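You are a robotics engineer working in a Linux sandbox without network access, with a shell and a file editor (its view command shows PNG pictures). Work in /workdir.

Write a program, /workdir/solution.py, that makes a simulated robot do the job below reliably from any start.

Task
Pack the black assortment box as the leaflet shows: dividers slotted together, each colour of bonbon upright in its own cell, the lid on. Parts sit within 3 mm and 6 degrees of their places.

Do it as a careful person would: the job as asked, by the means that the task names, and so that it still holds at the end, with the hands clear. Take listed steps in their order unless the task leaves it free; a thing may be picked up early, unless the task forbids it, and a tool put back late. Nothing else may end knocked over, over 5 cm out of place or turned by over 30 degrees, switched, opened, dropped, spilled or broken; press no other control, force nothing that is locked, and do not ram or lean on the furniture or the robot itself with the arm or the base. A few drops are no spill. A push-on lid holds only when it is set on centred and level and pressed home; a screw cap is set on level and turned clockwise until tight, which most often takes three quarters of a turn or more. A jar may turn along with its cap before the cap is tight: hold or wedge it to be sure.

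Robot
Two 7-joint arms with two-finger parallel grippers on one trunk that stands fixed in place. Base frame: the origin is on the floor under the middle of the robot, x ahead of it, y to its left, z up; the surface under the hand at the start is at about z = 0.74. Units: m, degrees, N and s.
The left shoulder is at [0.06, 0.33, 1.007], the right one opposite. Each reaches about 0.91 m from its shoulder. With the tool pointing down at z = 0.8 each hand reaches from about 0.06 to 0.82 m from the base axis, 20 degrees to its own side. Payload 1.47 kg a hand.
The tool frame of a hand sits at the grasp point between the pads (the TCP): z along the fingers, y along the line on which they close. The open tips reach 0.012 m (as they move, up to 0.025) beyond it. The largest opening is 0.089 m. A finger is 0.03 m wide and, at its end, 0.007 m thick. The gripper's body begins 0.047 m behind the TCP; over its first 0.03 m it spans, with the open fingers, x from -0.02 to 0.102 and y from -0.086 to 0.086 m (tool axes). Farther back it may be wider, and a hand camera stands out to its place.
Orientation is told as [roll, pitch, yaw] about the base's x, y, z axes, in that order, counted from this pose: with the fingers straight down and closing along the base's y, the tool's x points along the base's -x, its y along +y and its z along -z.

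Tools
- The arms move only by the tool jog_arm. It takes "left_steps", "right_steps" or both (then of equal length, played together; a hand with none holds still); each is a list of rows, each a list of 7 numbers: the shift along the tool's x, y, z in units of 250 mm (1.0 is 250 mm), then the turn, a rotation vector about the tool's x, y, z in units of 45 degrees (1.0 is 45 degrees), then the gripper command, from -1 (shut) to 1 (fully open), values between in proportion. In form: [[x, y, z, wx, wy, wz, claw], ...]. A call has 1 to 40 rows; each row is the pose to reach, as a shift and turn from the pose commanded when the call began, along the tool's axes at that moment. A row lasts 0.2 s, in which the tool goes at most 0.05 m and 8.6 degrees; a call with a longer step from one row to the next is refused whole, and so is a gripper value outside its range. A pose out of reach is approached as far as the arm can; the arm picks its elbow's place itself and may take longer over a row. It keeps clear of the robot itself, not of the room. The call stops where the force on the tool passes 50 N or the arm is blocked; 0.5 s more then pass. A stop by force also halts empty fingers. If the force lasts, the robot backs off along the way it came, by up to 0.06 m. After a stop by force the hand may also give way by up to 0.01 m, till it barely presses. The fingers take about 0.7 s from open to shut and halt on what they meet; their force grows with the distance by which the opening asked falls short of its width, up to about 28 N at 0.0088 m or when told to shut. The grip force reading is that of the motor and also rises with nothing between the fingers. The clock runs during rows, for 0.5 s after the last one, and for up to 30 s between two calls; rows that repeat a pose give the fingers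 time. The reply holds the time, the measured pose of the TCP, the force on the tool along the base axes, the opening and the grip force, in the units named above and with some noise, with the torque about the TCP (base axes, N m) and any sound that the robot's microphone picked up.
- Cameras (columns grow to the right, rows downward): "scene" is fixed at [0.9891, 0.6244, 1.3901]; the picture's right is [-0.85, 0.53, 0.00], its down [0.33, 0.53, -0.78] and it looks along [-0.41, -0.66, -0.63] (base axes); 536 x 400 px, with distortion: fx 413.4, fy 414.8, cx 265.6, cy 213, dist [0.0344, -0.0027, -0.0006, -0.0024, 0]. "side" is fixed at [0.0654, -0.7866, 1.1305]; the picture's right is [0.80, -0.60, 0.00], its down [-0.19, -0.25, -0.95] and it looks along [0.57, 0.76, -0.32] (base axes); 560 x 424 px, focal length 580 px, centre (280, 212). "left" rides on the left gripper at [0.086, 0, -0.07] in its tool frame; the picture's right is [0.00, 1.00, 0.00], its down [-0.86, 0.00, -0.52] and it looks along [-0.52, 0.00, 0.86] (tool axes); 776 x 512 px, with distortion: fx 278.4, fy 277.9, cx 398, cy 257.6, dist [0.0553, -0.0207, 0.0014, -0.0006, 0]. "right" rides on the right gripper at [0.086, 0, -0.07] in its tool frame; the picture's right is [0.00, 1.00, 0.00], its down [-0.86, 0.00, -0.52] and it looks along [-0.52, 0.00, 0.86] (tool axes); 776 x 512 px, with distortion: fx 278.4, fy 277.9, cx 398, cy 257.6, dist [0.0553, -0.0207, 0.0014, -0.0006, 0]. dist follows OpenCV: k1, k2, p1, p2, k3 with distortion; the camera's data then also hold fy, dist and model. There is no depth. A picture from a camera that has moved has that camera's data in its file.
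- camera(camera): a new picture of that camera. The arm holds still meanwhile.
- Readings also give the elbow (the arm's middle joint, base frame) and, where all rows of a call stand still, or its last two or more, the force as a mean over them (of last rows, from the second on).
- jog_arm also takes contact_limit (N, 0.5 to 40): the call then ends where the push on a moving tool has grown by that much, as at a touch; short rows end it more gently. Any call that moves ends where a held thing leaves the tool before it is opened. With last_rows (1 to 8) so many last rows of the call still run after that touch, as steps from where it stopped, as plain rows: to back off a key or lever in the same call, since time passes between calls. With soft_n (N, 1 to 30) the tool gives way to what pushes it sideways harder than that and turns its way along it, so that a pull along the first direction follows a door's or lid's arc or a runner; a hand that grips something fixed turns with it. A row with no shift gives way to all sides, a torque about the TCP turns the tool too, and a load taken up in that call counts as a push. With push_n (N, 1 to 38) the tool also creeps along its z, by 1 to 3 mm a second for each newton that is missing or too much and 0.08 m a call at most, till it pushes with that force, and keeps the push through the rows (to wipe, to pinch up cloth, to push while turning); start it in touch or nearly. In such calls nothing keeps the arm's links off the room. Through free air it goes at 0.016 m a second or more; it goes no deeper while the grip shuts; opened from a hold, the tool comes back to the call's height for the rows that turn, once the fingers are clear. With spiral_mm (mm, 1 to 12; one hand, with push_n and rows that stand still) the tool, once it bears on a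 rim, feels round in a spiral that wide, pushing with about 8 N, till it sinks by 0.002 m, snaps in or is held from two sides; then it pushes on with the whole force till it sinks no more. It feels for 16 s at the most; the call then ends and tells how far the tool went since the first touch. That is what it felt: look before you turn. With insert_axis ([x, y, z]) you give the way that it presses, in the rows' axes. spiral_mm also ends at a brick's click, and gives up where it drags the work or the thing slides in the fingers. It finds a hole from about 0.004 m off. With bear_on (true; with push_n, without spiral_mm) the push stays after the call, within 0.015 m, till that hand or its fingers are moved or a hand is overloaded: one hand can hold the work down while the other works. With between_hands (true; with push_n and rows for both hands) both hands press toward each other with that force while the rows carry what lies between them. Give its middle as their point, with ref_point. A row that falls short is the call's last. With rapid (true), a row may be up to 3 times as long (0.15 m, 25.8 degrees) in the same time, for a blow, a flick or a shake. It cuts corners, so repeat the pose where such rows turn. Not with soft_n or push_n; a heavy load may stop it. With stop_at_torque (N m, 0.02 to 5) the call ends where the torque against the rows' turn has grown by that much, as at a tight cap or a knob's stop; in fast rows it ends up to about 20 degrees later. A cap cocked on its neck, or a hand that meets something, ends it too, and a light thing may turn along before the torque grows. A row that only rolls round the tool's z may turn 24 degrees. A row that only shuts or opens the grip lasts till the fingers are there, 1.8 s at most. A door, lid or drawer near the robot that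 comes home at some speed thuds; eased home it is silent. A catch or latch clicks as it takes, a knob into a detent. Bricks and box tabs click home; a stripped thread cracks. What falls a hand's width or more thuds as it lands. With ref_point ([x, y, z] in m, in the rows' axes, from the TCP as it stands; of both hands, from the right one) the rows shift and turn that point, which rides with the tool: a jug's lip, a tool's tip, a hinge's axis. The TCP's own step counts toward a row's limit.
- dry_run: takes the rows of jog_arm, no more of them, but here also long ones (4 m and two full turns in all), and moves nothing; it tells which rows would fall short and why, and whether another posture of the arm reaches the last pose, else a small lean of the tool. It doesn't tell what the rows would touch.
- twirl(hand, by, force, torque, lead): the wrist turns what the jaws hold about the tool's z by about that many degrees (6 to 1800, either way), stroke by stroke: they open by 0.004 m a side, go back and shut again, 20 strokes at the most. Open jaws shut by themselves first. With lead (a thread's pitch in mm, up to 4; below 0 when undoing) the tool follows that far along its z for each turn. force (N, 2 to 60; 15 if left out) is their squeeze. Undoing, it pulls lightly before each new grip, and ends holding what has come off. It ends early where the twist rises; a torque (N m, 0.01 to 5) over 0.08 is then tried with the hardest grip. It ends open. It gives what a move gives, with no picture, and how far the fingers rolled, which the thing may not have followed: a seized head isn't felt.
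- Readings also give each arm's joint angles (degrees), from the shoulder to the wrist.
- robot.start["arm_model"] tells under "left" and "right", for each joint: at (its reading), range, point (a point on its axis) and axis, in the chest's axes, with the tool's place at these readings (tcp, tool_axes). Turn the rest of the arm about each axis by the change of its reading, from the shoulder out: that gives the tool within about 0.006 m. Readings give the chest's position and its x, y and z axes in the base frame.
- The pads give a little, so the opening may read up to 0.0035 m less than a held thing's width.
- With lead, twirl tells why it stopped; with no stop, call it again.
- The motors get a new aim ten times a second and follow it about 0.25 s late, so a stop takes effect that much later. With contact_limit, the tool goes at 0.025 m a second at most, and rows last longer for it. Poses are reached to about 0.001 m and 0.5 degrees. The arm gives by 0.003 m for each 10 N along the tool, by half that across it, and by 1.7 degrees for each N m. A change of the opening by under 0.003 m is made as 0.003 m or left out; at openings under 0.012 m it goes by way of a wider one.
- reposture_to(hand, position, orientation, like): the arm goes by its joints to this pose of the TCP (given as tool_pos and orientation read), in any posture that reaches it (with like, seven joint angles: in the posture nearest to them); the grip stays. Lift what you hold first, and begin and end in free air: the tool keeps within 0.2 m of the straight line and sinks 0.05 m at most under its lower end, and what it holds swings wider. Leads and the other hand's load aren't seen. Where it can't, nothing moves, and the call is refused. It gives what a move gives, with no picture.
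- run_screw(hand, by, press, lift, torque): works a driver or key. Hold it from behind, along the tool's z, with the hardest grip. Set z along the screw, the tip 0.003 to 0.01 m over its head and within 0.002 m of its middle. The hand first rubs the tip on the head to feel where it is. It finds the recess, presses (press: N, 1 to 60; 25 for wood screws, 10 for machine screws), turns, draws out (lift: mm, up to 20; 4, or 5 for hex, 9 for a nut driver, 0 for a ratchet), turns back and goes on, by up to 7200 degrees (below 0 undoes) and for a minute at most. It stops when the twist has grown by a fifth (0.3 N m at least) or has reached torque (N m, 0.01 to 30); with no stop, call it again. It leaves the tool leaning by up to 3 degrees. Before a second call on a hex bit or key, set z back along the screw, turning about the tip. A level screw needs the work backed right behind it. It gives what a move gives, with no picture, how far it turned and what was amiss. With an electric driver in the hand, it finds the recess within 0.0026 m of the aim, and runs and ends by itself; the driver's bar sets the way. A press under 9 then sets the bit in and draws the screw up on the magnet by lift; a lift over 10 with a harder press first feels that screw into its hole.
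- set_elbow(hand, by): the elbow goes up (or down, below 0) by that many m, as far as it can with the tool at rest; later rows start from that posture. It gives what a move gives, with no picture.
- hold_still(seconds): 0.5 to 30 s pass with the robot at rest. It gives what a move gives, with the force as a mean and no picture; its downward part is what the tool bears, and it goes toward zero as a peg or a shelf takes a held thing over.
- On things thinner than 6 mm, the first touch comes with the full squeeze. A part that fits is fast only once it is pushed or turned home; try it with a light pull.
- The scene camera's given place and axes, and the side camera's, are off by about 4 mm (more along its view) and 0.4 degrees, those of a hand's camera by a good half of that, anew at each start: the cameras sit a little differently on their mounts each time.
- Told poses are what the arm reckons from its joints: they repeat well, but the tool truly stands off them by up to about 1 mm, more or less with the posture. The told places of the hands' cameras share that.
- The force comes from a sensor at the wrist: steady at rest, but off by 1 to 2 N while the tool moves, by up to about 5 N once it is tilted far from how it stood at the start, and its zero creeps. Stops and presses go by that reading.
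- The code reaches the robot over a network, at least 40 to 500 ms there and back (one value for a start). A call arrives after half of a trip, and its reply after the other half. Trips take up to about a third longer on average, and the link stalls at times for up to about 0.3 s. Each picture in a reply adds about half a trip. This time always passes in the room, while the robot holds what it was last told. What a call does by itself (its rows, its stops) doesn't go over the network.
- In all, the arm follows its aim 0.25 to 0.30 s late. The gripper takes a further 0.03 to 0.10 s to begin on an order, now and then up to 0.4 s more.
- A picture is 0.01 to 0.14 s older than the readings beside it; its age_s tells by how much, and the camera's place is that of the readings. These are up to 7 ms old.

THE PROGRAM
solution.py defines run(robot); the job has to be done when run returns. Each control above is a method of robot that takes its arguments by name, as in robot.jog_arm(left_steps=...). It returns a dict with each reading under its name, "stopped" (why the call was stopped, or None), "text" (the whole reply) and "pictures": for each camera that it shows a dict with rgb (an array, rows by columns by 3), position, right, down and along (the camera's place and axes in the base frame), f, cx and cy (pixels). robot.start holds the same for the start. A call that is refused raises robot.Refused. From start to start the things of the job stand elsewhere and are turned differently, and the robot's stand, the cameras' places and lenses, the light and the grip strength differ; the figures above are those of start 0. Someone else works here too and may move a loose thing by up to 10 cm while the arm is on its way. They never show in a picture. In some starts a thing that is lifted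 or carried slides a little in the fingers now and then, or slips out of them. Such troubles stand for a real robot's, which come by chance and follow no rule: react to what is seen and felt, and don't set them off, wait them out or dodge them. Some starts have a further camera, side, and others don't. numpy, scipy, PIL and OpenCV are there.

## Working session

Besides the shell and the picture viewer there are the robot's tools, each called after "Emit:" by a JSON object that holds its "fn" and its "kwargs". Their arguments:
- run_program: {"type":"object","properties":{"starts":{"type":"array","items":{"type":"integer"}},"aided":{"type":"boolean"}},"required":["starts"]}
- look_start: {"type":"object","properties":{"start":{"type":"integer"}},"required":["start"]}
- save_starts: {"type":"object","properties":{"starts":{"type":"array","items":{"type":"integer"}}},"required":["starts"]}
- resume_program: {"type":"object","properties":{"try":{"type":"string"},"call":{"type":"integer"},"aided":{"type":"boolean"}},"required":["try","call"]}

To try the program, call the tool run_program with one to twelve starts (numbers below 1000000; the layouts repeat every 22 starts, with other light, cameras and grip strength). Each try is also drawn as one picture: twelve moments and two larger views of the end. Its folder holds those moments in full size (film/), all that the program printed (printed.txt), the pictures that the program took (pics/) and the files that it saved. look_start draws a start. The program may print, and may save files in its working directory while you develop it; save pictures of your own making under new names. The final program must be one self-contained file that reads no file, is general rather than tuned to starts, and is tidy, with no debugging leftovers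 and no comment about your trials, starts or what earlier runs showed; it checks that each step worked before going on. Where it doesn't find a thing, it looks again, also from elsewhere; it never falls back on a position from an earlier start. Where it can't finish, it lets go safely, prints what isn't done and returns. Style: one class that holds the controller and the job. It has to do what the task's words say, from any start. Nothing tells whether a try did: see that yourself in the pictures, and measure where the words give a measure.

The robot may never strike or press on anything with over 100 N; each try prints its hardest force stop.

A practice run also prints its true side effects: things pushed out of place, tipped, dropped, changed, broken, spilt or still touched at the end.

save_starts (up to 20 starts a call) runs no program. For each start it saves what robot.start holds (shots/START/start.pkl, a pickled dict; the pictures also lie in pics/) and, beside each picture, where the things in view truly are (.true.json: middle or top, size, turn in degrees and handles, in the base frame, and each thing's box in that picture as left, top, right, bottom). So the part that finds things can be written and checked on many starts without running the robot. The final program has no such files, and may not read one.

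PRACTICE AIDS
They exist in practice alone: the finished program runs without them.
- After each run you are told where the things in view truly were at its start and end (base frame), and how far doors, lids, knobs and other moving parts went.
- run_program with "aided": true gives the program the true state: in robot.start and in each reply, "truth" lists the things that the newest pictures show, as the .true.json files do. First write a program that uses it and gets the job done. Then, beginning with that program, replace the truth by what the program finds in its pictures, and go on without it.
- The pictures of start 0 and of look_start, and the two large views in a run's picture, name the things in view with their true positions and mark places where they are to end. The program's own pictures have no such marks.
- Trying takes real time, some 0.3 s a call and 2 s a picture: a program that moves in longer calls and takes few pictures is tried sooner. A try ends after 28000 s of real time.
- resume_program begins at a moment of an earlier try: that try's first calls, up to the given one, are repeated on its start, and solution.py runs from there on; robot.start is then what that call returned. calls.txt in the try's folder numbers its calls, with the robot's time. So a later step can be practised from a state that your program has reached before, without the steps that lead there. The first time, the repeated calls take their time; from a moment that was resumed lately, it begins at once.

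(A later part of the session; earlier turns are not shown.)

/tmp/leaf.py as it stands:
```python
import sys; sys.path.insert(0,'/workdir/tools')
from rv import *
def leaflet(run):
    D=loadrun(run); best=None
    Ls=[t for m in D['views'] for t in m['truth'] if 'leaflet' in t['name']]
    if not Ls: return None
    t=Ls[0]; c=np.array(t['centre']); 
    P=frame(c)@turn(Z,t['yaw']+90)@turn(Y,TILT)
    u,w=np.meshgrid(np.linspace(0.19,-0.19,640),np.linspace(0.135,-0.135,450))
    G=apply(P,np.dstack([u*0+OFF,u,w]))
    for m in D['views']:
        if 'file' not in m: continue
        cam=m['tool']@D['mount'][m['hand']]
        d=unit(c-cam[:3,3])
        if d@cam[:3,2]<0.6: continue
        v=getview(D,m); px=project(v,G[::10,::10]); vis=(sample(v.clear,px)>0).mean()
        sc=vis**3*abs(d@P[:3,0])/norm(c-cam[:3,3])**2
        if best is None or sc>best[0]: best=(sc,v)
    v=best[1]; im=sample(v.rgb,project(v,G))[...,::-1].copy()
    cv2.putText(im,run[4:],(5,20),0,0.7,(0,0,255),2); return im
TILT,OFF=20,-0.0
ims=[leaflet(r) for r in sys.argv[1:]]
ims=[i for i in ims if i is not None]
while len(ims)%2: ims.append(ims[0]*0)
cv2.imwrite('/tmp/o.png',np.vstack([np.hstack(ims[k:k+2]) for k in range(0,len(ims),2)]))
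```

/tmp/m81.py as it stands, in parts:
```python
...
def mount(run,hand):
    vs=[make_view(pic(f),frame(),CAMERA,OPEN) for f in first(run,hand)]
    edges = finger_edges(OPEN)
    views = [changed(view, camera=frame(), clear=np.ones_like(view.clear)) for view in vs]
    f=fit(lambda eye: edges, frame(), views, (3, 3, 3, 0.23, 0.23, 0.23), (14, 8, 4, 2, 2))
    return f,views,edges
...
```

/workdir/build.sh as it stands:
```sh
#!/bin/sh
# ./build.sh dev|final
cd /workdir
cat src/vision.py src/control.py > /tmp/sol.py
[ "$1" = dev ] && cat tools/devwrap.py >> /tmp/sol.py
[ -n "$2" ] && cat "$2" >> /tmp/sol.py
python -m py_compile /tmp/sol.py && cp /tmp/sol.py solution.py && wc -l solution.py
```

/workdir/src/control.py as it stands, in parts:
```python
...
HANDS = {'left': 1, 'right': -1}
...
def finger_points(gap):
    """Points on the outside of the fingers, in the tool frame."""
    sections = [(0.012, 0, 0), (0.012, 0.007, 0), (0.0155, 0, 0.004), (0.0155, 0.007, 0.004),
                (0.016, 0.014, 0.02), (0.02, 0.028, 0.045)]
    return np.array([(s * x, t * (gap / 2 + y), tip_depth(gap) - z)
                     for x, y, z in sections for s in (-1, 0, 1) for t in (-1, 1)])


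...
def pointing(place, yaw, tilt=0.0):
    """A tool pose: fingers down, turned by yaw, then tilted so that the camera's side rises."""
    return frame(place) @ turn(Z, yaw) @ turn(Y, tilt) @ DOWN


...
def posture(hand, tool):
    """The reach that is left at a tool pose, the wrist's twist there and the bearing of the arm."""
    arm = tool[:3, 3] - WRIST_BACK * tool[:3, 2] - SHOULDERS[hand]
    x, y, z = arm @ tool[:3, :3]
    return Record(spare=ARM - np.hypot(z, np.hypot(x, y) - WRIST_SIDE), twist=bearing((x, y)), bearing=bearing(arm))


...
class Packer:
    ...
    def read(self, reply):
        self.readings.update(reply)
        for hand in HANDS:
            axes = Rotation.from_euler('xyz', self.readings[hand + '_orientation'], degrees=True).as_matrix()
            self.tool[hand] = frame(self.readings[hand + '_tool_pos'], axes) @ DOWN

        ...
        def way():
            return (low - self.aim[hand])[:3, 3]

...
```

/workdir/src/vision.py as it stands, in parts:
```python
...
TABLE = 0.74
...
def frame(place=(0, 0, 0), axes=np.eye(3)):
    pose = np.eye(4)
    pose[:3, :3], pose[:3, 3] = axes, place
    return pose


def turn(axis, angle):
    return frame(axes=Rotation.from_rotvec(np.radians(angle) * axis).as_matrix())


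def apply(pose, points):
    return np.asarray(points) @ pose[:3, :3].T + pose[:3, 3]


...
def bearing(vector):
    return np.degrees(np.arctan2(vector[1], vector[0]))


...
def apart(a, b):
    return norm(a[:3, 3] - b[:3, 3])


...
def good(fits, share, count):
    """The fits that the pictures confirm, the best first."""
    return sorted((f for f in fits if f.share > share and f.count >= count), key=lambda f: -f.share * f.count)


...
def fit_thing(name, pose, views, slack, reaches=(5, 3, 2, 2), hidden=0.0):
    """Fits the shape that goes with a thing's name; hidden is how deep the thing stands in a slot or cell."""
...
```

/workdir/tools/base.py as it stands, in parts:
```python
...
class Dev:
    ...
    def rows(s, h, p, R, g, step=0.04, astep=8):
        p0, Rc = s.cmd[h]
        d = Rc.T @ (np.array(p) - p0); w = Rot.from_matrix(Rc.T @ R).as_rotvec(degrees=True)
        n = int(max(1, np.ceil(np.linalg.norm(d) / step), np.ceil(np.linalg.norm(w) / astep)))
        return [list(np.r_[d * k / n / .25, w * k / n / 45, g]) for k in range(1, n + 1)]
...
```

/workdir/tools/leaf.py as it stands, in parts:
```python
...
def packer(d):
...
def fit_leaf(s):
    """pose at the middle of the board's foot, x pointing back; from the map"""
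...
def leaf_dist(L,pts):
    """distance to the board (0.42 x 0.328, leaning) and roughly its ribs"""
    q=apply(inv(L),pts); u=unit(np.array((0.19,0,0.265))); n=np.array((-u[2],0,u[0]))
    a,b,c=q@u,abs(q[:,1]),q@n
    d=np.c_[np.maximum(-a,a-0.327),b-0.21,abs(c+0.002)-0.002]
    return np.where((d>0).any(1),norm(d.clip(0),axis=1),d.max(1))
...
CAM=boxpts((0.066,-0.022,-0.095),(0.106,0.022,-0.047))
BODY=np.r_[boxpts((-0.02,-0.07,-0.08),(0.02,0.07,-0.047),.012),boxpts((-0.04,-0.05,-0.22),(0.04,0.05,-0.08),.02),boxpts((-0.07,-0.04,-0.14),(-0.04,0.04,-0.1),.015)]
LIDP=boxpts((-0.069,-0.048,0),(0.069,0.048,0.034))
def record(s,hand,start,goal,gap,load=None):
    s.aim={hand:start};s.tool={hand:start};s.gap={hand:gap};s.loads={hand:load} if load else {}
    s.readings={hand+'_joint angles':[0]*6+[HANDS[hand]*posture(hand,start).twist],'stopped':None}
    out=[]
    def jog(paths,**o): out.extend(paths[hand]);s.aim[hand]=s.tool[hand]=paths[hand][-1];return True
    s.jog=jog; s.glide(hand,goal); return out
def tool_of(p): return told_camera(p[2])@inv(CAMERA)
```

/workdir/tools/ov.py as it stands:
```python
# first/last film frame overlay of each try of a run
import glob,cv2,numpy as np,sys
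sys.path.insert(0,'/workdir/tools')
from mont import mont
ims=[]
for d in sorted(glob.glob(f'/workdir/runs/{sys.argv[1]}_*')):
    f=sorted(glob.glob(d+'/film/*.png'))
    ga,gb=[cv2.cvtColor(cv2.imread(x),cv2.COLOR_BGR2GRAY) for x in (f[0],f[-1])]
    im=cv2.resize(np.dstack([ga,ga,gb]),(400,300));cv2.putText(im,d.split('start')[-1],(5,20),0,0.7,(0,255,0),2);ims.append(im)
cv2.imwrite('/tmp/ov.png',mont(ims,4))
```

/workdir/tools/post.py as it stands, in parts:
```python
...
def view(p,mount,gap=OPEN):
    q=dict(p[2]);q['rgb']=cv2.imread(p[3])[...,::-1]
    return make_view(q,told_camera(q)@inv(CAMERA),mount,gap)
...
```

View /tmp/a.png

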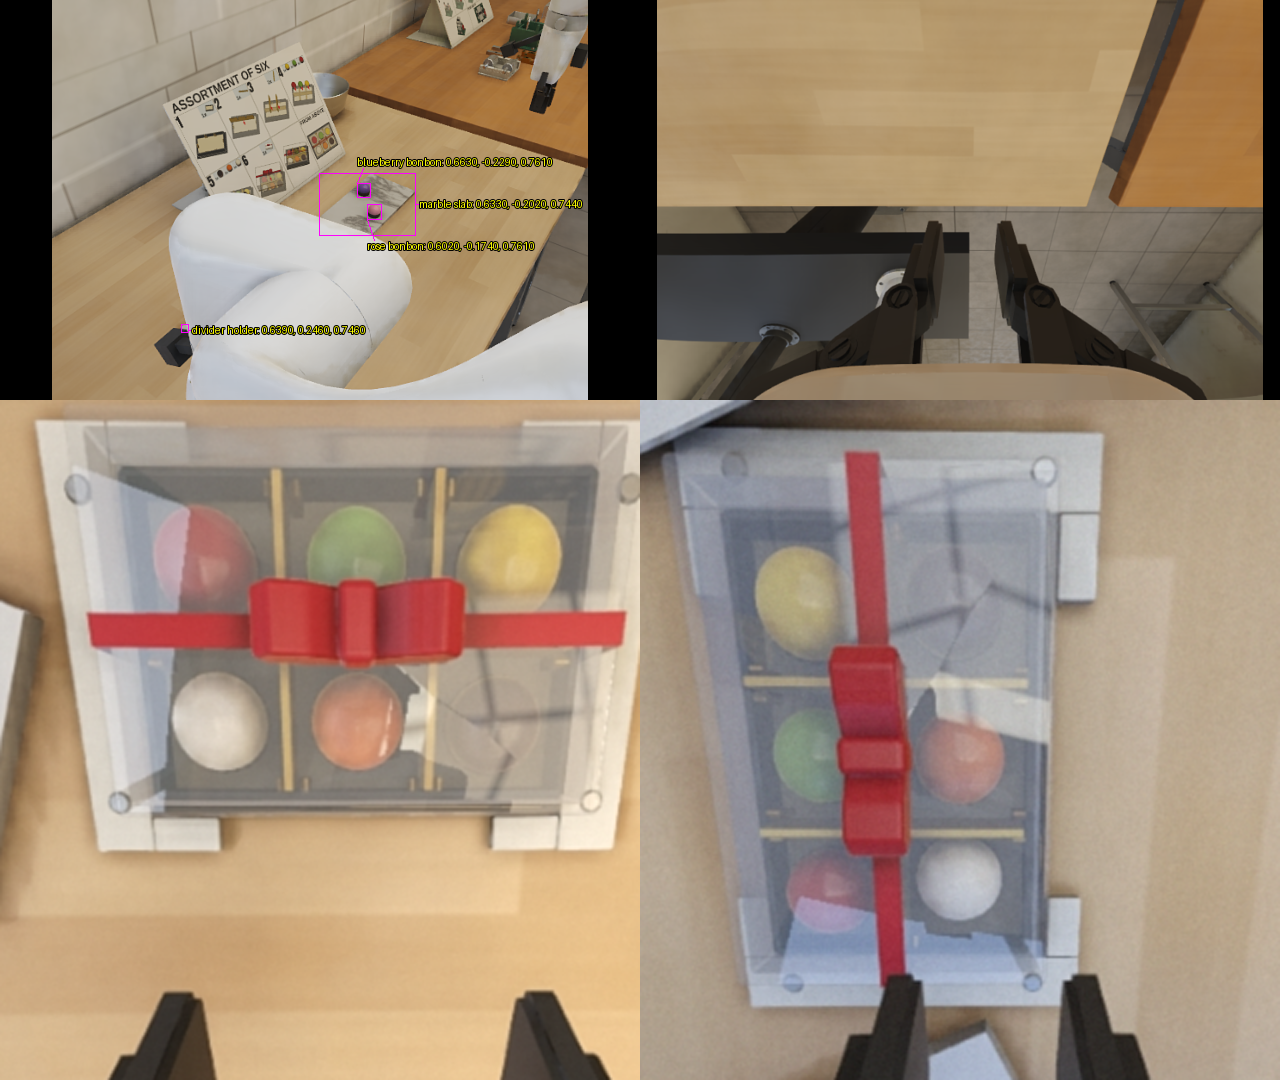

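```bash
cd /workdir && cat > /tmp/c.py <<'E'
exec(open('/workdir/tools/leaf.py').read())
for d,i0,i1 in [('051_start138',176,180),('046_start116',173,180),('051_start139',191,194),('051_start143',184,189)]:
    s=packer('/workdir/runs/'+d);P={p[0]:p for p in s.P}
    a,b=tool_of(P[i0]),tool_of(P[i1]); v=view(P[i0],s.mount['left'],0.042)
    l=good([fit_thing('lid',frame((*apply(a,0.015*Z)[:2],TABLE))@turn(Z,bearing(a[:,0])+y),[v],(6,6,2,1,1,8),(8,5,3,2)) for y in (0,90)],0.3,5)[0]
    held=inv(a)@l.pose; w=view(P[i1],s.mount['left'],0.018)
    piv=frame((0,0,0.043))
    fs=good([fit_thing('lid',b@held@piv@turn(Y,t)@inv(piv),[w],(4,2,4,3,8,3),(12,6,3,2,2)) for t in (-20,-10,0,10,20)],0.3,5)
    for f in fs[:2]:
        dd=inv(b@held)@f.pose
        print(d,'moved in hand mm',(dd[:3,3]*1e3).round(1),'deg',Rotation.from_matrix(dd[:3,:3]).as_rotvec(degrees=True).round(1),'share %.2f/%d'%(f.share,f.count),'lowest corner over table %.1f'%(1e3*(apply(f.pose,LIDP)[:,2].min()-TABLE)))
E
python3 /tmp/c.py
```

```text
051_start138 moved in hand mm [ 1.4  3.1 -3.8] deg [ 4.  -1.6 -1.4] share 0.78/59 lowest corner over table 32.5
051_start138 moved in hand mm [ 6.5  2.5 -2.4] deg [ 3.1 -3.4 -1.3] share 0.81/55 lowest corner over table 32.4
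051_start139 moved in hand mm [ 0.  -0.8  0.1] deg [ 0.2 -0.3  0.3] share 0.95/72 lowest corner over table 40.7
051_start139 moved in hand mm [ 0.3 -0.7  0.9] deg [ 0.5 -1.2  0.3] share 0.93/71 lowest corner over table 40.2
051_start143 moved in hand mm [0.5 0.1 0.1] deg [ 0.2 -0.5 -0.1] share 0.87/52 lowest corner over table 39.9
051_start143 moved in hand mm [ 7.5 -0.   0.2] deg [-0.1 -0.6 -0.2] share 0.49/29 lowest corner over table 40.0
```

```bash
cd /workdir && cat > /tmp/d.py <<'E'
exec(open('/workdir/tools/leaf.py').read())
import time
def one(d):
    s=packer(d);L,e=fit_leaf(s);worst=(9,);ms=ma=0;rows=[];T=0;n=0;sp=0
    H=np.r_[CAM[::7],BODY[::3],finger_points(0.044)]
    for hand in HANDS:
        P=[p for p in s.P[8:] if p[1]==hand];home=pointing((0.38,0.46*HANDS[hand],0.98),180)
        pairs=[(tool_of(p),tool_of(q)) for p,q in zip(P,P[1:])]+[(tool_of(p),home) for p in P[::3]]+[(home,tool_of(p)) for p in P[1::3]]
        for a,b in pairs:
            if apart(a,b)<0.06: continue
            t=time.process_time();way=record(s,hand,a,b,0.044);T+=time.process_time()-t;n+=1
            for u,w in zip([a]+way,way):
                ms=max(ms,apart(u,w));ma=max(ma,norm(Rotation.from_matrix((inv(u)@w)[:3,:3]).as_rotvec(degrees=True)))
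            c=[leaf_dist(L,apply(t,H)).min() for t in [a]+way];rows.append(len(way))
            worst=min(worst,(round(min(c),3),round(min(c[0],c[-1]),3)))
            sp=min(sp,min(posture(hand,t).spare for t in way)-min(0.015,posture(hand,a).spare,posture(hand,b).spare))
            assert apart(way[-1],b)<1e-6
    return f'{d[-3:]} moves {n} step {ms:.3f} turn {ma:.1f} rows mean {np.mean(rows):.0f} max {max(rows)} cpu {T/n:.2f}s least clearance (way, ends) {worst} spare loss {sp:.3f}'
from multiprocessing import Pool
print('\n'.join(Pool(2).map(one,[d for r in ('047','051') for d in sorted(glob.glob(f'/workdir/runs/{r}_*'))])))
E
timeout 570 python3 /tmp/d.py
```

```text
123 moves 69 step 0.040 turn 7.9 rows mean 15 max 30 cpu 0.03s least clearance (way, ends) (np.float64(0.042), np.float64(0.042)) spare loss 0.000
124 moves 56 step 0.040 turn 7.9 rows mean 15 max 29 cpu 0.03s least clearance (way, ends) (np.float64(0.054), np.float64(0.054)) spare loss 0.000
125 moves 113 step 0.040 turn 7.9 rows mean 14 max 42 cpu 0.03s least clearance (way, ends) (np.float64(0.032), np.float64(0.032)) spare loss 0.000
126 moves 60 step 0.040 turn 7.9 rows mean 15 max 30 cpu 0.03s least clearance (way, ends) (np.float64(0.068), np.float64(0.068)) spare loss 0.000
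127 moves 67 step 0.040 turn 7.9 rows mean 15 max 26 cpu 0.03s least clearance (way, ends) (np.float64(0.034), np.float64(0.034)) spare loss 0.000
128 moves 59 step 0.040 turn 7.8 rows mean 16 max 27 cpu 0.03s least clearance (way, ends) (np.float64(0.079), np.float64(0.079)) spare loss 0.000
129 moves 57 step 0.040 turn 7.9 rows mean 16 max 28 cpu 0.03s least clearance (way, ends) (np.float64(0.036), np.float64(0.036)) spare loss 0.000
130 moves 59 step 0.040 turn 7.9 rows mean 16 max 42 cpu 0.04s least clearance (way, ends) (np.float64(0.037), np.float64(0.037)) spare loss 0.000
131 moves 67 step 0.040 turn 7.9 rows mean 16 max 28 cpu 0.03s least clearance (way, ends) (np.float64(0.088), np.float64(0.088)) spare loss 0.000
132 moves 64 step 0.040 turn 8.0 rows mean 16 max 31 cpu 0.04s least clearance (way, ends) (np.float64(0.087), np.float64(0.087)) spare loss 0.000
133 moves 66 step 0.040 turn 8.0 rows mean 15 max 27 cpu 0.03s least clearance (way, ends) (np.float64(0.063), np.float64(0.063)) spare loss 0.000
134 moves 75 step 0.040 turn 7.9 rows mean 14 max 26 cpu 0.03s least clearance (way, ends) (np.float64(0.04), np.float64(0.04)) spare loss 0.000
135 moves 59 step 0.040 turn 8.0 rows mean 16 max 30 cpu 0.04s least clearance (way, ends) (np.float64(0.033), np.float64(0.033)) spare loss 0.000
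136 moves 74 step 0.040 turn 8.0 rows mean 15 max 31 cpu 0.03s least clearance (way, ends) (np.float64(0.033), np.float64(0.033)) spare loss 0.000
137 moves 64 step 0.040 turn 7.9 rows mean 17 max 33 cpu 0.04s least clearance (way, ends) (np.float64(0.039), np.float64(0.039)) spare loss 0.000
138 moves 56 step 0.040 turn 8.0 rows mean 15 max 24 cpu 0.03s least clearance (way, ends) (np.float64(0.042), np.float64(0.042)) spare loss 0.000
139 moves 59 step 0.040 turn 7.9 rows mean 16 max 31 cpu 0.03s least clearance (way, ends) (np.float64(0.03), np.float64(0.03)) spare loss 0.000
140 moves 69 step 0.040 turn 7.9 rows mean 15 max 28 cpu 0.03s least clearance (way, ends) (np.float64(0.049), np.float64(0.049)) spare loss 0.000
141 moves 87 step 0.039 turn 8.0 rows mean 15 max 36 cpu 0.03s least clearance (way, ends) (np.float64(0.034), np.float64(0.034)) spare loss 0.000
142 moves 63 step 0.040 turn 7.9 rows mean 16 max 40 cpu 0.04s least clearance (way, ends) (np.float64(0.031), np.float64(0.031)) spare loss 0.000
143 moves 59 step 0.040 turn 8.0 rows mean 16 max 30 cpu 0.03s least clearance (way, ends) (np.float64(0.054), np.float64(0.054)) spare loss 0.000
144 moves 67 step 0.040 turn 7.9 rows mean 14 max 26 cpu 0.03s least clearance (way, ends) (np.float64(0.075), np.float64(0.075)) spare loss 0.000
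145 moves 62 step 0.040 turn 7.9 rows mean 15 max 30 cpu 0.03s least clearance (way, ends) (np.float64(0.043), np.float64(0.043)) spare loss 0.000
146 moves 71 step 0.040 turn 8.0 rows mean 15 max 30 cpu 0.03s least clearance (way, ends) (np.float64(0.056), np.float64(0.056)) spare loss 0.000
```

```bash
cd /workdir && ./build.sh final && awk 'length>120' solution.py | wc -l && python3 -c "import solution" && cp solution.py tools/final_053.py && grep -n "def skirt" -A44 solution.py
```

```text
1520 solution.py
0
862:    def skirt(self, hand, start, goal):
863-        """A way that stays within reach and keeps the hand and its load clear of the leaflet.
864-
865-        The arm strays most from its way while it turns, so where room is short the hand first
866-        draws straight back, or last comes straight forward.
867-        """
868-        def straight(a, b):
869-            return [] if a is b else [a] + self.path(hand, b, 0.03, a)
870-
871-        def way_by(a, b):
872-            across = [a] + self.path(hand, b, 0.04, a)
873-            poses = straight(start, a) + across + straight(b, goal)
874-            least, turning = (min(self.room(pose, outline) for pose in part) for part in (poses, across))
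875-            cost = (2 * shortfall(least, 0.05) + shortfall(turning, 0.07) + 0.005 * len(poses)
876-                    + shortfall(min(posture(hand, pose).spare for pose in poses), 0.015))
877-            return Record(poses=poses + [goal], cost=cost)
878-
879-        outline = np.r_[BODY_POINTS, load_points(self.loads[hand])] if hand in self.loads else BODY_POINTS
880-        shifts = [frame((-back, aside, 0)) for back in (0.07, 0.14) for aside in (-0.05, 0, 0.05)]
881-        ways = [way_by(a, b) for shift in shifts for a, b in product((start, shift @ start), (goal, shift @ goal))]
882-        return min(ways, key=lambda way: way.cost).poses
883-
884-    def glide(self, hand, goal):
885-        """Goes up, over everything on the table and round the leaflet, and down to a pose."""
886-        hanging = 0.0 if hand not in self.loads else 0.04 if self.loads[hand].name == 'lid' else 0.012
887-
888-        def above(pose):
889-            lowest = apply(pose, np.r_[finger_points(self.gap[hand]), BODY_POINTS])[:, 2].min()
890-            return raised(pose, max(0.0, TRAVEL_HEIGHT + hanging - lowest))
891-
892-        start = self.aim[hand]
893-        if norm((goal - start)[:2, 3]) < 0.02 and goal[:3, 0] @ start[:3, 0] > 0.97:
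894-            arrived = self.move(hand, goal, 0.02)
895-        else:
896-            way = self.path(hand, above(start), 0.016)
897-            way += [above(pose) for pose in self.skirt(hand, above(start), above(goal))]
898-            way += self.path(hand, goal, 0.02, way[-1])
899-            arrived = self.jog({hand: [frame((a + (b - a) * k / count)[:3, 3], b[:3, :3])
900-                                       for a, b in zip([start] + way, way)
901-                                       for count in [int(apart(a, b) / 0.047) + 1] for k in range(1, count + 1)]})
902-        nearly = not self.readings['stopped'] and apart(goal, self.tool[hand]) < 0.03
903-        return arrived or (nearly and self.move(hand, goal, 0.02))
904-
905-    def travel(self, hand, goal):
906-        """Glides to a pose; where the arm falls short, it tries once more from an easy posture."""
```

Emit:
{"fn": "run_program", "kwargs": {"starts": [160,161,162,151,153,147,148,149,150,152,154,159]}}

```text
start 160: the program ran to its end; ended at 319 s after 201 calls; force stops 0; side effects: none; picture: runs/053_start160/film.png
truly, at the start (base frame, m): long divider middle [0.63, 0.314, 0.755], turned -64.0 degrees; short divider middle [0.558, 0.279, 0.755], turned -64.0 degrees; short divider middle [0.594, 0.297, 0.755], turned -64.0 degrees; lemon bonbon middle [0.449, 0.051, 0.753], turned -3.0 degrees; espresso bonbon middle [0.717, -0.012, 0.753], turned 5.0 degrees; cherry bonbon middle [0.486, -0.274, 0.753], turned -96.0 degrees; apricot bonbon middle [0.502, 0.07, 0.753], turned -78.0 degrees; coconut bonbon middle [0.493, -0.127, 0.753], turned -7.0 degrees; lime bonbon middle [0.704, -0.228, 0.753], turned 164.0 degrees; clear gift lid middle [0.843, 0.292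, 0.766], turned 168.0 degrees; rose bonbon middle [0.552, -0.108, 0.761], turned -90.0 degrees; marble slab middle [0.583, -0.135, 0.744], turned -90.0 degrees; divider holder middle [0.594, 0.297, 0.746], turned -64.0 degrees; blueberry bonbon middle [0.614, -0.162, 0.761], turned -90.0 degrees; assortment box middle [0.603, 0.11, 0.751], turned -90.0 degrees
truly, at the end (base frame, m): long divider middle [0.604, 0.109, 0.757], turned -90.0 degrees; short divider middle [0.604, 0.13, 0.757], turned 0.0 degrees; short divider middle [0.605, 0.088, 0.757], turned 0.0 degrees; lemon bonbon middle [0.624, 0.066, 0.759], turned 63.0 degrees; espresso bonbon middle [0.582, 0.067, 0.759], turned -24.0 degrees; cherry bonbon middle [0.625, 0.151, 0.759], turned -94.0 degrees; apricot bonbon middle [0.583, 0.109, 0.759], turned -47.0 degrees; coconut bonbon middle [0.583, 0.151, 0.759], turned -87.0 degrees; lime bonbon middle [0.625, 0.11, 0.759], turned 166.0 degrees; clear gift lid middle [0.605, 0.108, 0.772], turned 90.0 degrees; divider holder middle [0.594, 0.296, 0.746], turned -64.0 degrees; blueberry bonbon middle [0.614, -0.162, 0.761], turned -90.0 degrees; rose bonbon middle [0.552, -0.108, 0.761], turned -90.0 degrees; marble slab middle [0.583, -0.135, 0.744], turned -90.0 degrees

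start 161: the program ran to its end; ended at 456 s after 218 calls; force stops 0; side effects: none; picture: runs/053_start161/film.png
truly, at the start (base frame, m): long divider middle [0.624, 0.286, 0.755], turned -67.0 degrees; short divider middle [0.551, 0.255, 0.755], turned -67.0 degrees; short divider middle [0.588, 0.271, 0.755], turned -67.0 degrees; lemon bonbon middle [0.755, 0.077, 0.753], turned -164.0 degrees; espresso bonbon middle [0.533, 0.083, 0.753], turned 156.0 degrees; cherry bonbon middle [0.425, -0.192, 0.753], turned 94.0 degrees; apricot bonbon middle [0.731, -0.206, 0.753], turned -22.0 degrees; coconut bonbon middle [0.493, -0.069, 0.753], turned -168.0 degrees; lime bonbon middle [0.562, -0.323, 0.753], turned -142.0 degrees; clear gift lid middle [0.825, 0.349, 0.766], turned 27.0 degrees; rose bonbon middle [0.602, -0.158, 0.761], turned -90.0 degrees; marble slab middle [0.633, -0.185, 0.744], turned -90.0 degrees; blueberry bonbon middle [0.664, -0.212, 0.761], turned -90.0 degrees; assortment box middle [0.653, 0.06, 0.751], turned -90.0 degrees
truly, at the end (base frame, m): long divider middle [0.654, 0.059, 0.757], turned -90.0 degrees; short divider middle [0.654, 0.08, 0.757], turned 0.0 degrees; short divider middle [0.654, 0.038, 0.757], turned 180.0 degrees; lemon bonbon middle [0.676, 0.018, 0.759], turned -159.0 degrees; espresso bonbon middle [0.633, 0.017, 0.759], turned -58.0 degrees; cherry bonbon middle [0.676, 0.101, 0.759], turned 128.0 degrees; apricot bonbon middle [0.634, 0.059, 0.759], turned -80.0 degrees; coconut bonbon middle [0.632, 0.101, 0.759], turned 101.0 degrees; lime bonbon middle [0.674, 0.06, 0.759], turned -168.0 degrees; clear gift lid middle [0.655, 0.059, 0.772], turned -90.0 degrees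; divider holder middle [0.588, 0.271, 0.746], turned -67.0 degrees; rose bonbon middle [0.602, -0.158, 0.761], turned -90.0 degrees; blueberry bonbon middle [0.664, -0.212, 0.761], turned -90.0 degrees; marble slab middle [0.633, -0.185, 0.744], turned -90.0 degrees

start 162: the program ran to its end; ended at 407 s after 188 calls; force stops 0; side effects: none; picture: runs/053_start162/film.png
truly, at the start (base frame, m): long divider middle [0.633, 0.353, 0.755], turned -98.0 degrees; short divider middle [0.554, 0.363, 0.755], turned -98.0 degrees; short divider middle [0.594, 0.358, 0.755], turned -98.0 degrees; lemon bonbon middle [0.493, 0.047, 0.753], turned -103.0 degrees; espresso bonbon middle [0.525, -0.015, 0.761], turned 157.0 degrees; cherry bonbon middle [0.687, -0.215, 0.753], turned -73.0 degrees; apricot bonbon middle [0.708, 0.142, 0.753], turned -175.0 degrees; coconut bonbon middle [0.614, 0.241, 0.753], turned 132.0 degrees; lime bonbon middle [0.583, -0.289, 0.753], turned 155.0 degrees; clear gift lid middle [0.791, 0.323, 0.766], turned -162.0 degrees; rose bonbon middle [0.518, -0.092, 0.761], turned -101.0 degrees; blueberry bonbon middle [0.569, -0.157, 0.761], turned -101.0 degrees; marble slab middle [0.543, -0.124, 0.744], turned -101.0 degrees; assortment box middle [0.603, 0.11, 0.751], turned -90.0 degrees; divider holder middle [0.594, 0.358, 0.746], turned -98.0 degrees
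truly, at the end (base frame, m): long divider middle [0.604, 0.109, 0.757], turned 90.0 degrees; short divider middle [0.604, 0.13, 0.757], turned 180.0 degrees; short divider middle [0.604, 0.088, 0.757], turned 0.0 degrees; lemon bonbon middle [0.624, 0.067, 0.759], turned 104.0 degrees; espresso bonbon middle [0.583, 0.067, 0.759], turned 125.0 degrees; cherry bonbon middle [0.625, 0.152, 0.759], turned -6.0 degrees; apricot bonbon middle [0.583, 0.109, 0.759], turned -139.0 degrees; coconut bonbon middle [0.583, 0.151, 0.759], turned 134.0 degrees; lime bonbon middle [0.626, 0.11, 0.759], turned 150.0 degrees; clear gift lid middle [0.605, 0.109, 0.772], turned 90.0 degrees; divider holder middle [0.593, 0.358, 0.746], turned -98.0 degrees; blueberry bonbon middle [0.569, -0.157, 0.761], turned -101.0 degrees; marble slab middle [0.543, -0.124, 0.744], turned -101.0 degrees

start 151: the program ran to its end; ended at 403 s after 201 calls; force stops 0; side effects: none; picture: runs/053_start151/film.png
truly, at the start (base frame, m): long divider middle [0.705, 0.257, 0.755], turned -98.0 degrees; short divider middle [0.626, 0.269, 0.755], turned -98.0 degrees; short divider middle [0.665, 0.263, 0.755], turned -98.0 degrees; lemon bonbon middle [0.706, -0.088, 0.753], turned -163.0 degrees; espresso bonbon middle [0.465, -0.111, 0.753], turned -48.0 degrees; cherry bonbon middle [0.406, -0.212, 0.753], turned -84.0 degrees; apricot bonbon middle [0.553, 0.173, 0.753], turned -139.0 degrees; coconut bonbon middle [0.502, 0.023, 0.753], turned 126.0 degrees; lime bonbon middle [0.711, -0.229, 0.753], turned -11.0 degrees; clear gift lid middle [0.853, 0.257, 0.766], turned -103.0 degrees; rose bonbon middle [0.552, -0.208, 0.761], turned -90.0 degrees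; marble slab middle [0.583, -0.235, 0.744], turned -90.0 degrees; blueberry bonbon middle [0.614, -0.262, 0.761], turned -90.0 degrees; assortment box middle [0.603, 0.01, 0.751], turned -90.0 degrees; divider holder middle [0.665, 0.263, 0.746], turned -98.0 degrees
truly, at the end (base frame, m): long divider middle [0.604, 0.01, 0.757], turned -90.0 degrees; short divider middle [0.604, 0.032, 0.757], turned 180.0 degrees; short divider middle [0.604, -0.01, 0.757], turned -180.0 degrees; lemon bonbon middle [0.625, -0.032, 0.759], turned 47.0 degrees; espresso bonbon middle [0.583, -0.031, 0.759], turned -82.0 degrees; cherry bonbon middle [0.624, 0.053, 0.759], turned -84.0 degrees; apricot bonbon middle [0.583, 0.011, 0.759], turned 75.0 degrees; coconut bonbon middle [0.583, 0.053, 0.759], turned 126.0 degrees; lime bonbon middle [0.625, 0.01, 0.759], turned -18.0 degrees; clear gift lid middle [0.604, 0.01, 0.772], turned -90.0 degrees; rose bonbon middle [0.552, -0.208, 0.761], turned -90.0 degrees; blueberry bonbon middle [0.614, -0.262, 0.761], turned -90.0 degrees; marble slab middle [0.583, -0.235, 0.744], turned -90.0 degrees; divider holder middle [0.666, 0.263, 0.746], turned -98.0 degrees

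start 153: the program ran to its end; ended at 368 s after 187 calls; force stops 0; side effects: none; picture: runs/053_start153/film.png
truly, at the start (base frame, m): long divider middle [0.585, 0.163, 0.755], turned -64.0 degrees; short divider middle [0.513, 0.127, 0.755], turned -64.0 degrees; short divider middle [0.549, 0.145, 0.755], turned -64.0 degrees; lemon bonbon middle [0.798, -0.366, 0.753], turned 33.0 degrees; espresso bonbon middle [0.69, -0.164, 0.757], turned 113.0 degrees; cherry bonbon middle [0.737, -0.382, 0.753], turned -131.0 degrees; apricot bonbon middle [0.44, -0.159, 0.753], turned -164.0 degrees; coconut bonbon middle [0.503, -0.308, 0.753], turned -156.0 degrees; lime bonbon middle [0.497, -0.092, 0.753], turned 48.0 degrees; clear gift lid middle [0.823, 0.305, 0.766], turned 128.0 degrees; rose bonbon middle [0.602, -0.258, 0.761], turned -90.0 degrees; marble slab middle [0.633, -0.285, 0.744], turned -90.0 degrees; blueberry bonbon middle [0.664, -0.312, 0.761], turned -90.0 degrees; divider holder middle [0.549, 0.145, 0.746], turned -64.0 degrees; assortment box middle [0.653, -0.04, 0.751], turned -90.0 degrees
truly, at the end (base frame, m): long divider middle [0.654, -0.041, 0.757], turned -90.0 degrees; short divider middle [0.654, -0.02, 0.757], turned 0.0 degrees; short divider middle [0.655, -0.062, 0.757], turned 0.0 degrees; lemon bonbon middle [0.675, -0.084, 0.759], turned 59.0 degrees; espresso bonbon middle [0.633, -0.083, 0.759], turned 50.0 degrees; cherry bonbon middle [0.674, 0.002, 0.759], turned -97.0 degrees; apricot bonbon middle [0.633, -0.041, 0.759], turned 164.0 degrees; coconut bonbon middle [0.633, 0.001, 0.759], turned 110.0 degrees; lime bonbon middle [0.675, -0.041, 0.759], turned -155.0 degrees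; clear gift lid middle [0.655, -0.042, 0.772], turned 90.0 degrees; rose bonbon middle [0.602, -0.258, 0.761], turned -90.0 degrees; marble slab middle [0.633, -0.285, 0.744], turned -90.0 degrees; blueberry bonbon middle [0.664, -0.312, 0.761], turned -90.0 degrees; divider holder middle [0.549, 0.145, 0.746], turned -64.0 degrees

start 147: the program ran to its end; ended at 613 s after 269 calls; force stops 0; side effects: none; picture: runs/053_start147/film.png
truly, at the start (base frame, m): long divider middle [0.685, 0.196, 0.755], turned -97.0 degrees; short divider middle [0.606, 0.206, 0.755], turned -97.0 degrees; short divider middle [0.645, 0.201, 0.755], turned -97.0 degrees; lemon bonbon middle [0.545, -0.326, 0.753], turned -24.0 degrees; espresso bonbon middle [0.534, -0.038, 0.753], turned 66.0 degrees; cherry bonbon middle [0.639, -0.184, 0.761], turned 98.0 degrees; apricot bonbon middle [0.537, 0.088, 0.753], turned -147.0 degrees; coconut bonbon middle [0.743, -0.147, 0.753], turned 119.0 degrees; lime bonbon middle [0.738, -0.242, 0.753], turned -64.0 degrees; clear gift lid middle [0.863, 0.163, 0.766], turned -101.0 degrees; divider holder middle [0.645, 0.201, 0.746], turned -97.0 degrees
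truly, at the end (base frame, m): long divider middle [0.654, -0.041, 0.757], turned -90.0 degrees; short divider middle [0.654, -0.02, 0.757], turned -180.0 degrees; short divider middle [0.654, -0.062, 0.757], turned 0.0 degrees; lemon bonbon middle [0.674, -0.082, 0.759], turned 66.0 degrees; espresso bonbon middle [0.632, -0.084, 0.759], turned 67.0 degrees; cherry bonbon middle [0.675, 0.001, 0.759], turned 35.0 degrees; apricot bonbon middle [0.632, -0.041, 0.759], turned -2.0 degrees; coconut bonbon middle [0.633, 0.001, 0.759], turned 86.0 degrees; lime bonbon middle [0.674, -0.042, 0.759], turned -97.0 degrees; clear gift lid middle [0.654, -0.042, 0.772], turned -90.0 degrees; rose bonbon middle [0.602, -0.258, 0.761], turned -90.0 degrees; marble slab middle [0.633, -0.285, 0.744], turned -90.0 degrees; blueberry bonbon middle [0.664, -0.312, 0.761], turned -90.0 degrees; divider holder middle [0.645, 0.201, 0.746], turned -97.0 degrees

start 148: the program ran to its end; ended at 400 s after 194 calls; force stops 0; side effects: none; picture: runs/053_start148/film.png
truly, at the start (base frame, m): long divider middle [0.572, 0.136, 0.755], turned -92.0 degrees; short divider middle [0.492, 0.138, 0.755], turned -92.0 degrees; short divider middle [0.532, 0.137, 0.755], turned -92.0 degrees; lemon bonbon middle [0.54, -0.026, 0.753], turned -80.0 degrees; espresso bonbon middle [0.658, -0.126, 0.753], turned 18.0 degrees; cherry bonbon middle [0.668, -0.187, 0.753], turned -24.0 degrees; apricot bonbon middle [0.786, -0.078, 0.753], turned 138.0 degrees; coconut bonbon middle [0.634, 0.116, 0.753], turned -128.0 degrees; lime bonbon middle [0.588, -0.179, 0.761], turned -97.0 degrees; clear gift lid middle [0.742, 0.198, 0.766], turned -99.0 degrees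; rose bonbon middle [0.497, -0.209, 0.761], turned -115.0 degrees; marble slab middle [0.514, -0.247, 0.744], turned -115.0 degrees; blueberry bonbon middle [0.531, -0.284, 0.761], turned -115.0 degrees; divider holder middle [0.532, 0.137, 0.746], turned -92.0 degrees; assortment box middle [0.653, 0.01, 0.751], turned -90.0 degrees
truly, at the end (base frame, m): long divider middle [0.654, 0.009, 0.757], turned -90.0 degrees; short divider middle [0.654, 0.03, 0.757], turned 0.0 degrees; short divider middle [0.654, -0.013, 0.757], turned 0.0 degrees; lemon bonbon middle [0.675, -0.033, 0.759], turned 65.0 degrees; espresso bonbon middle [0.633, -0.034, 0.759], turned 170.0 degrees; cherry bonbon middle [0.676, 0.05, 0.759], turned 7.0 degrees; apricot bonbon middle [0.634, 0.008, 0.759], turned 166.0 degrees; coconut bonbon middle [0.632, 0.05, 0.759], turned 17.0 degrees; lime bonbon middle [0.675, 0.008, 0.759], turned 176.0 degrees; clear gift lid middle [0.654, 0.008, 0.772], turned -90.0 degrees; blueberry bonbon middle [0.531, -0.284, 0.761], turned -115.0 degrees; marble slab middle [0.514, -0.247, 0.744], turned -115.0 degrees; rose bonbon middle [0.497, -0.209, 0.761], turned -115.0 degrees; divider holder middle [0.531, 0.137, 0.746], turned -92.0 degrees

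start 149: the program ran to its end; ended at 468 s after 246 calls; force stops 0; side effects: none; picture: runs/053_start149/film.png
truly, at the start (base frame, m): long divider middle [0.678, 0.231, 0.755], turned -111.0 degrees; short divider middle [0.603, 0.259, 0.755], turned -111.0 degrees; short divider middle [0.641, 0.245, 0.755], turned -111.0 degrees; lemon bonbon middle [0.49, -0.171, 0.753], turned 57.0 degrees; espresso bonbon middle [0.733, -0.066, 0.753], turned -43.0 degrees; cherry bonbon middle [0.592, -0.306, 0.761], turned 110.0 degrees; apricot bonbon middle [0.491, 0.014, 0.753], turned -74.0 degrees; coconut bonbon middle [0.438, -0.354, 0.753], turned 87.0 degrees; lime bonbon middle [0.745, -0.247, 0.753], turned -49.0 degrees; clear gift lid middle [0.878, 0.231, 0.766], turned 90.0 degrees; divider holder middle [0.641, 0.245, 0.746], turned -111.0 degrees; rose bonbon middle [0.602, -0.174, 0.761], turned -91.0 degrees; assortment box middle [0.653, 0.06, 0.751], turned -90.0 degrees; marble slab middle [0.633, -0.202, 0.744], turned -91.0 degrees; blueberry bonbon middle [0.663, -0.229, 0.761], turned -91.0 degrees
truly, at the end (base frame, m): long divider middle [0.654, 0.06, 0.757], turned -90.0 degrees; short divider middle [0.654, 0.081, 0.757], turned 0.0 degrees; short divider middle [0.654, 0.039, 0.757], turned 180.0 degrees; lemon bonbon middle [0.674, 0.017, 0.759], turned -155.0 degrees; espresso bonbon middle [0.633, 0.017, 0.759], turned -122.0 degrees; cherry bonbon middle [0.675, 0.102, 0.759], turned 82.0 degrees; apricot bonbon middle [0.632, 0.061, 0.759], turned -81.0 degrees; coconut bonbon middle [0.633, 0.102, 0.759], turned 148.0 degrees; lime bonbon middle [0.675, 0.058, 0.759], turned -20.0 degrees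; clear gift lid middle [0.655, 0.059, 0.772], turned 90.0 degrees; divider holder middle [0.64, 0.245, 0.746], turned -110.0 degrees; rose bonbon middle [0.602, -0.174, 0.761], turned -91.0 degrees; blueberry bonbon middle [0.663, -0.229, 0.761], turned -91.0 degrees; marble slab middle [0.633, -0.202, 0.744], turned -91.0 degrees

start 150: the program ran to its end; ended at 396 s after 184 calls; force stops 0; side effects: none; picture: runs/053_start150/film.png
truly, at the start (base frame, m): long divider middle [0.646, 0.197, 0.755], turned -113.0 degrees; short divider middle [0.572, 0.228, 0.755], turned -113.0 degrees; short divider middle [0.609, 0.213, 0.755], turned -113.0 degrees; lemon bonbon middle [0.523, 0.0, 0.753], turned -167.0 degrees; espresso bonbon middle [0.633, -0.147, 0.753], turned -94.0 degrees; cherry bonbon middle [0.53, -0.079, 0.753], turned 1.0 degrees; apricot bonbon middle [0.476, 0.065, 0.753], turned 2.0 degrees; coconut bonbon middle [0.385, -0.326, 0.753], turned -5.0 degrees; lime bonbon middle [0.491, -0.227, 0.753], turned -87.0 degrees; clear gift lid middle [0.828, 0.205, 0.766], turned -29.0 degrees; rose bonbon middle [0.602, -0.258, 0.761], turned -90.0 degrees; marble slab middle [0.633, -0.285, 0.744], turned -90.0 degrees; divider holder middle [0.609, 0.213, 0.746], turned -113.0 degrees; blueberry bonbon middle [0.664, -0.312, 0.761], turned -90.0 degrees; assortment box middle [0.653, -0.04, 0.751], turned -90.0 degrees
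truly, at the end (base frame, m): long divider middle [0.654, -0.041, 0.757], turned 90.0 degrees; short divider middle [0.654, -0.02, 0.757], turned -180.0 degrees; short divider middle [0.654, -0.062, 0.757], turned 180.0 degrees; lemon bonbon middle [0.674, -0.083, 0.759], turned -112.0 degrees; espresso bonbon middle [0.632, -0.083, 0.759], turned -178.0 degrees; cherry bonbon middle [0.676, 0.0, 0.759], turned -1.0 degrees; apricot bonbon middle [0.633, -0.041, 0.759], turned -176.0 degrees; coconut bonbon middle [0.633, 0.001, 0.759], turned -3.0 degrees; lime bonbon middle [0.674, -0.041, 0.759], turned -119.0 degrees; clear gift lid middle [0.655, -0.042, 0.772], turned -90.0 degrees; rose bonbon middle [0.602, -0.258, 0.761], turned -90.0 degrees; marble slab middle [0.633, -0.285, 0.744], turned -90.0 degrees; blueberry bonbon middle [0.664, -0.312, 0.761], turned -90.0 degrees; divider holder middle [0.609, 0.213, 0.746], turned -113.0 degrees

start 152: the program ran to its end; ended at 292 s after 165 calls; force stops 0; side effects: none; picture: runs/053_start152/film.png
truly, at the start (base frame, m): long divider middle [0.611, 0.249, 0.755], turned -75.0 degrees; short divider middle [0.533, 0.228, 0.755], turned -75.0 degrees; short divider middle [0.572, 0.238, 0.755], turned -75.0 degrees; lemon bonbon middle [0.386, -0.067, 0.753], turned 70.0 degrees; espresso bonbon middle [0.507, 0.071, 0.753], turned -145.0 degrees; cherry bonbon middle [0.412, 0.012, 0.753], turned -96.0 degrees; apricot bonbon middle [0.466, -0.236, 0.753], turned 167.0 degrees; coconut bonbon middle [0.656, -0.39, 0.753], turned 145.0 degrees; lime bonbon middle [0.679, -0.208, 0.753], turned -166.0 degrees; clear gift lid middle [0.757, 0.143, 0.766], turned -100.0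 degrees; rose bonbon middle [0.552, -0.208, 0.761], turned -90.0 degrees; marble slab middle [0.583, -0.235, 0.744], turned -90.0 degrees; blueberry bonbon middle [0.614, -0.262, 0.761], turned -90.0 degrees; divider holder middle [0.572, 0.238, 0.746], turned -75.0 degrees; assortment box middle [0.603, 0.01, 0.751], turned -90.0 degrees
truly, at the end (base frame, m): long divider middle [0.604, 0.008, 0.757], turned -90.0 degrees; short divider middle [0.604, 0.029, 0.757], turned 0.0 degrees; short divider middle [0.605, -0.013, 0.757], turned 0.0 degrees; lemon bonbon middle [0.625, -0.034, 0.759], turned -136.0 degrees; espresso bonbon middle [0.583, -0.033, 0.759], turned -140.0 degrees; cherry bonbon middle [0.625, 0.051, 0.759], turned 57.0 degrees; apricot bonbon middle [0.583, 0.008, 0.759], turned 165.0 degrees; coconut bonbon middle [0.583, 0.05, 0.759], turned -67.0 degrees; lime bonbon middle [0.626, 0.008, 0.759], turned -170.0 degrees; clear gift lid middle [0.605, 0.008, 0.772], turned -90.0 degrees; divider holder middle [0.571, 0.238, 0.746], turned -75.0 degrees; rose bonbon middle [0.552, -0.208, 0.761], turned -90.0 degrees; blueberry bonbon middle [0.614, -0.262, 0.761], turned -90.0 degrees; marble slab middle [0.583, -0.235, 0.744], turned -90.0 degrees

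start 154: the program ran to its end; ended at 387 s after 203 calls; force stops 0; side effects: none; picture: runs/053_start154/film.png
truly, at the start (base frame, m): long divider middle [0.636, 0.201, 0.755], turned -92.0 degrees; short divider middle [0.556, 0.203, 0.755], turned -92.0 degrees; short divider middle [0.596, 0.202, 0.755], turned -92.0 degrees; lemon bonbon middle [0.432, 0.042, 0.753], turned 23.0 degrees; espresso bonbon middle [0.606, -0.443, 0.753], turned -84.0 degrees; cherry bonbon middle [0.786, -0.134, 0.753], turned -52.0 degrees; apricot bonbon middle [0.546, -0.053, 0.753], turned -141.0 degrees; coconut bonbon middle [0.462, -0.385, 0.753], turned -57.0 degrees; lime bonbon middle [0.523, -0.296, 0.761], turned -30.0 degrees; clear gift lid middle [0.745, 0.262, 0.766], turned -100.0 degrees; divider holder middle [0.596, 0.202, 0.746], turned -92.0 degrees; rose bonbon middle [0.538, -0.226, 0.761], turned -85.0 degrees; assortment box middle [0.653, -0.04, 0.751], turned -90.0 degrees; marble slab middle [0.572, -0.251, 0.744], turned -85.0 degrees; blueberry bonbon middle [0.605, -0.275, 0.761], turned -85.0 degrees
truly, at the end (base frame, m): long divider middle [0.654, -0.041, 0.757], turned -90.0 degrees; short divider middle [0.654, -0.02, 0.757], turned 0.0 degrees; short divider middle [0.654, -0.062, 0.757], turned -180.0 degrees; lemon bonbon middle [0.676, -0.084, 0.759], turned -40.0 degrees; espresso bonbon middle [0.633, -0.083, 0.759], turned -46.0 degrees; cherry bonbon middle [0.675, 0.001, 0.759], turned -50.0 degrees; apricot bonbon middle [0.634, -0.041, 0.759], turned -114.0 degrees; coconut bonbon middle [0.633, 0.001, 0.759], turned -178.0 degrees; lime bonbon middle [0.675, -0.041, 0.759], turned -106.0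 degrees; clear gift lid middle [0.655, -0.042, 0.772], turned 90.0 degrees; rose bonbon middle [0.538, -0.226, 0.761], turned -85.0 degrees; blueberry bonbon middle [0.605, -0.275, 0.761], turned -85.0 degrees; marble slab middle [0.572, -0.251, 0.744], turned -85.0 degrees; divider holder middle [0.595, 0.202, 0.746], turned -92.0 degrees

start 159: the program ran to its end; ended at 353 s after 174 calls; force stops 0; side effects: none; picture: runs/053_start159/film.png
truly, at the start (base frame, m): long divider middle [0.59, 0.277, 0.755], turned -107.0 degrees; short divider middle [0.514, 0.301, 0.755], turned -107.0 degrees; short divider middle [0.552, 0.289, 0.755], turned -107.0 degrees; lemon bonbon middle [0.4, -0.178, 0.753], turned -110.0 degrees; espresso bonbon middle [0.747, -0.127, 0.753], turned 64.0 degrees; cherry bonbon middle [0.499, -0.112, 0.753], turned 136.0 degrees; apricot bonbon middle [0.494, 0.146, 0.753], turned 38.0 degrees; coconut bonbon middle [0.797, -0.349, 0.753], turned 94.0 degrees; lime bonbon middle [0.543, 0.085, 0.753], turned -59.0 degrees; clear gift lid middle [0.738, 0.366, 0.766], turned -68.0 degrees; rose bonbon middle [0.602, -0.158, 0.761], turned -90.0 degrees; marble slab middle [0.633, -0.185, 0.744], turned -90.0 degrees; blueberry bonbon middle [0.664, -0.212, 0.761], turned -90.0 degrees; assortment box middle [0.653, 0.06, 0.751], turned -90.0 degrees; divider holder middle [0.552, 0.289, 0.746], turned -107.0 degrees
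truly, at the end (base frame, m): long divider middle [0.654, 0.058, 0.757], turned 90.0 degrees; short divider middle [0.655, 0.038, 0.757], turned 180.0 degrees; short divider middle [0.654, 0.079, 0.757], turned 180.0 degrees; lemon bonbon middle [0.675, 0.016, 0.759], turned 41.0 degrees; espresso bonbon middle [0.634, 0.016, 0.759], turned 60.0 degrees; cherry bonbon middle [0.675, 0.101, 0.759], turned 18.0 degrees; apricot bonbon middle [0.633, 0.059, 0.759], turned -148.0 degrees; coconut bonbon middle [0.634, 0.1, 0.759], turned 151.0 degrees; lime bonbon middle [0.676, 0.059, 0.759], turned 89.0 degrees; clear gift lid middle [0.655, 0.058, 0.772], turned -90.0 degrees; divider holder middle [0.552, 0.289, 0.746], turned -107.0 degrees; rose bonbon middle [0.602, -0.158, 0.761], turned -90.0 degrees; blueberry bonbon middle [0.664, -0.212, 0.761], turned -90.0 degrees; marble slab middle [0.633, -0.185, 0.744], turned -90.0 degrees
```

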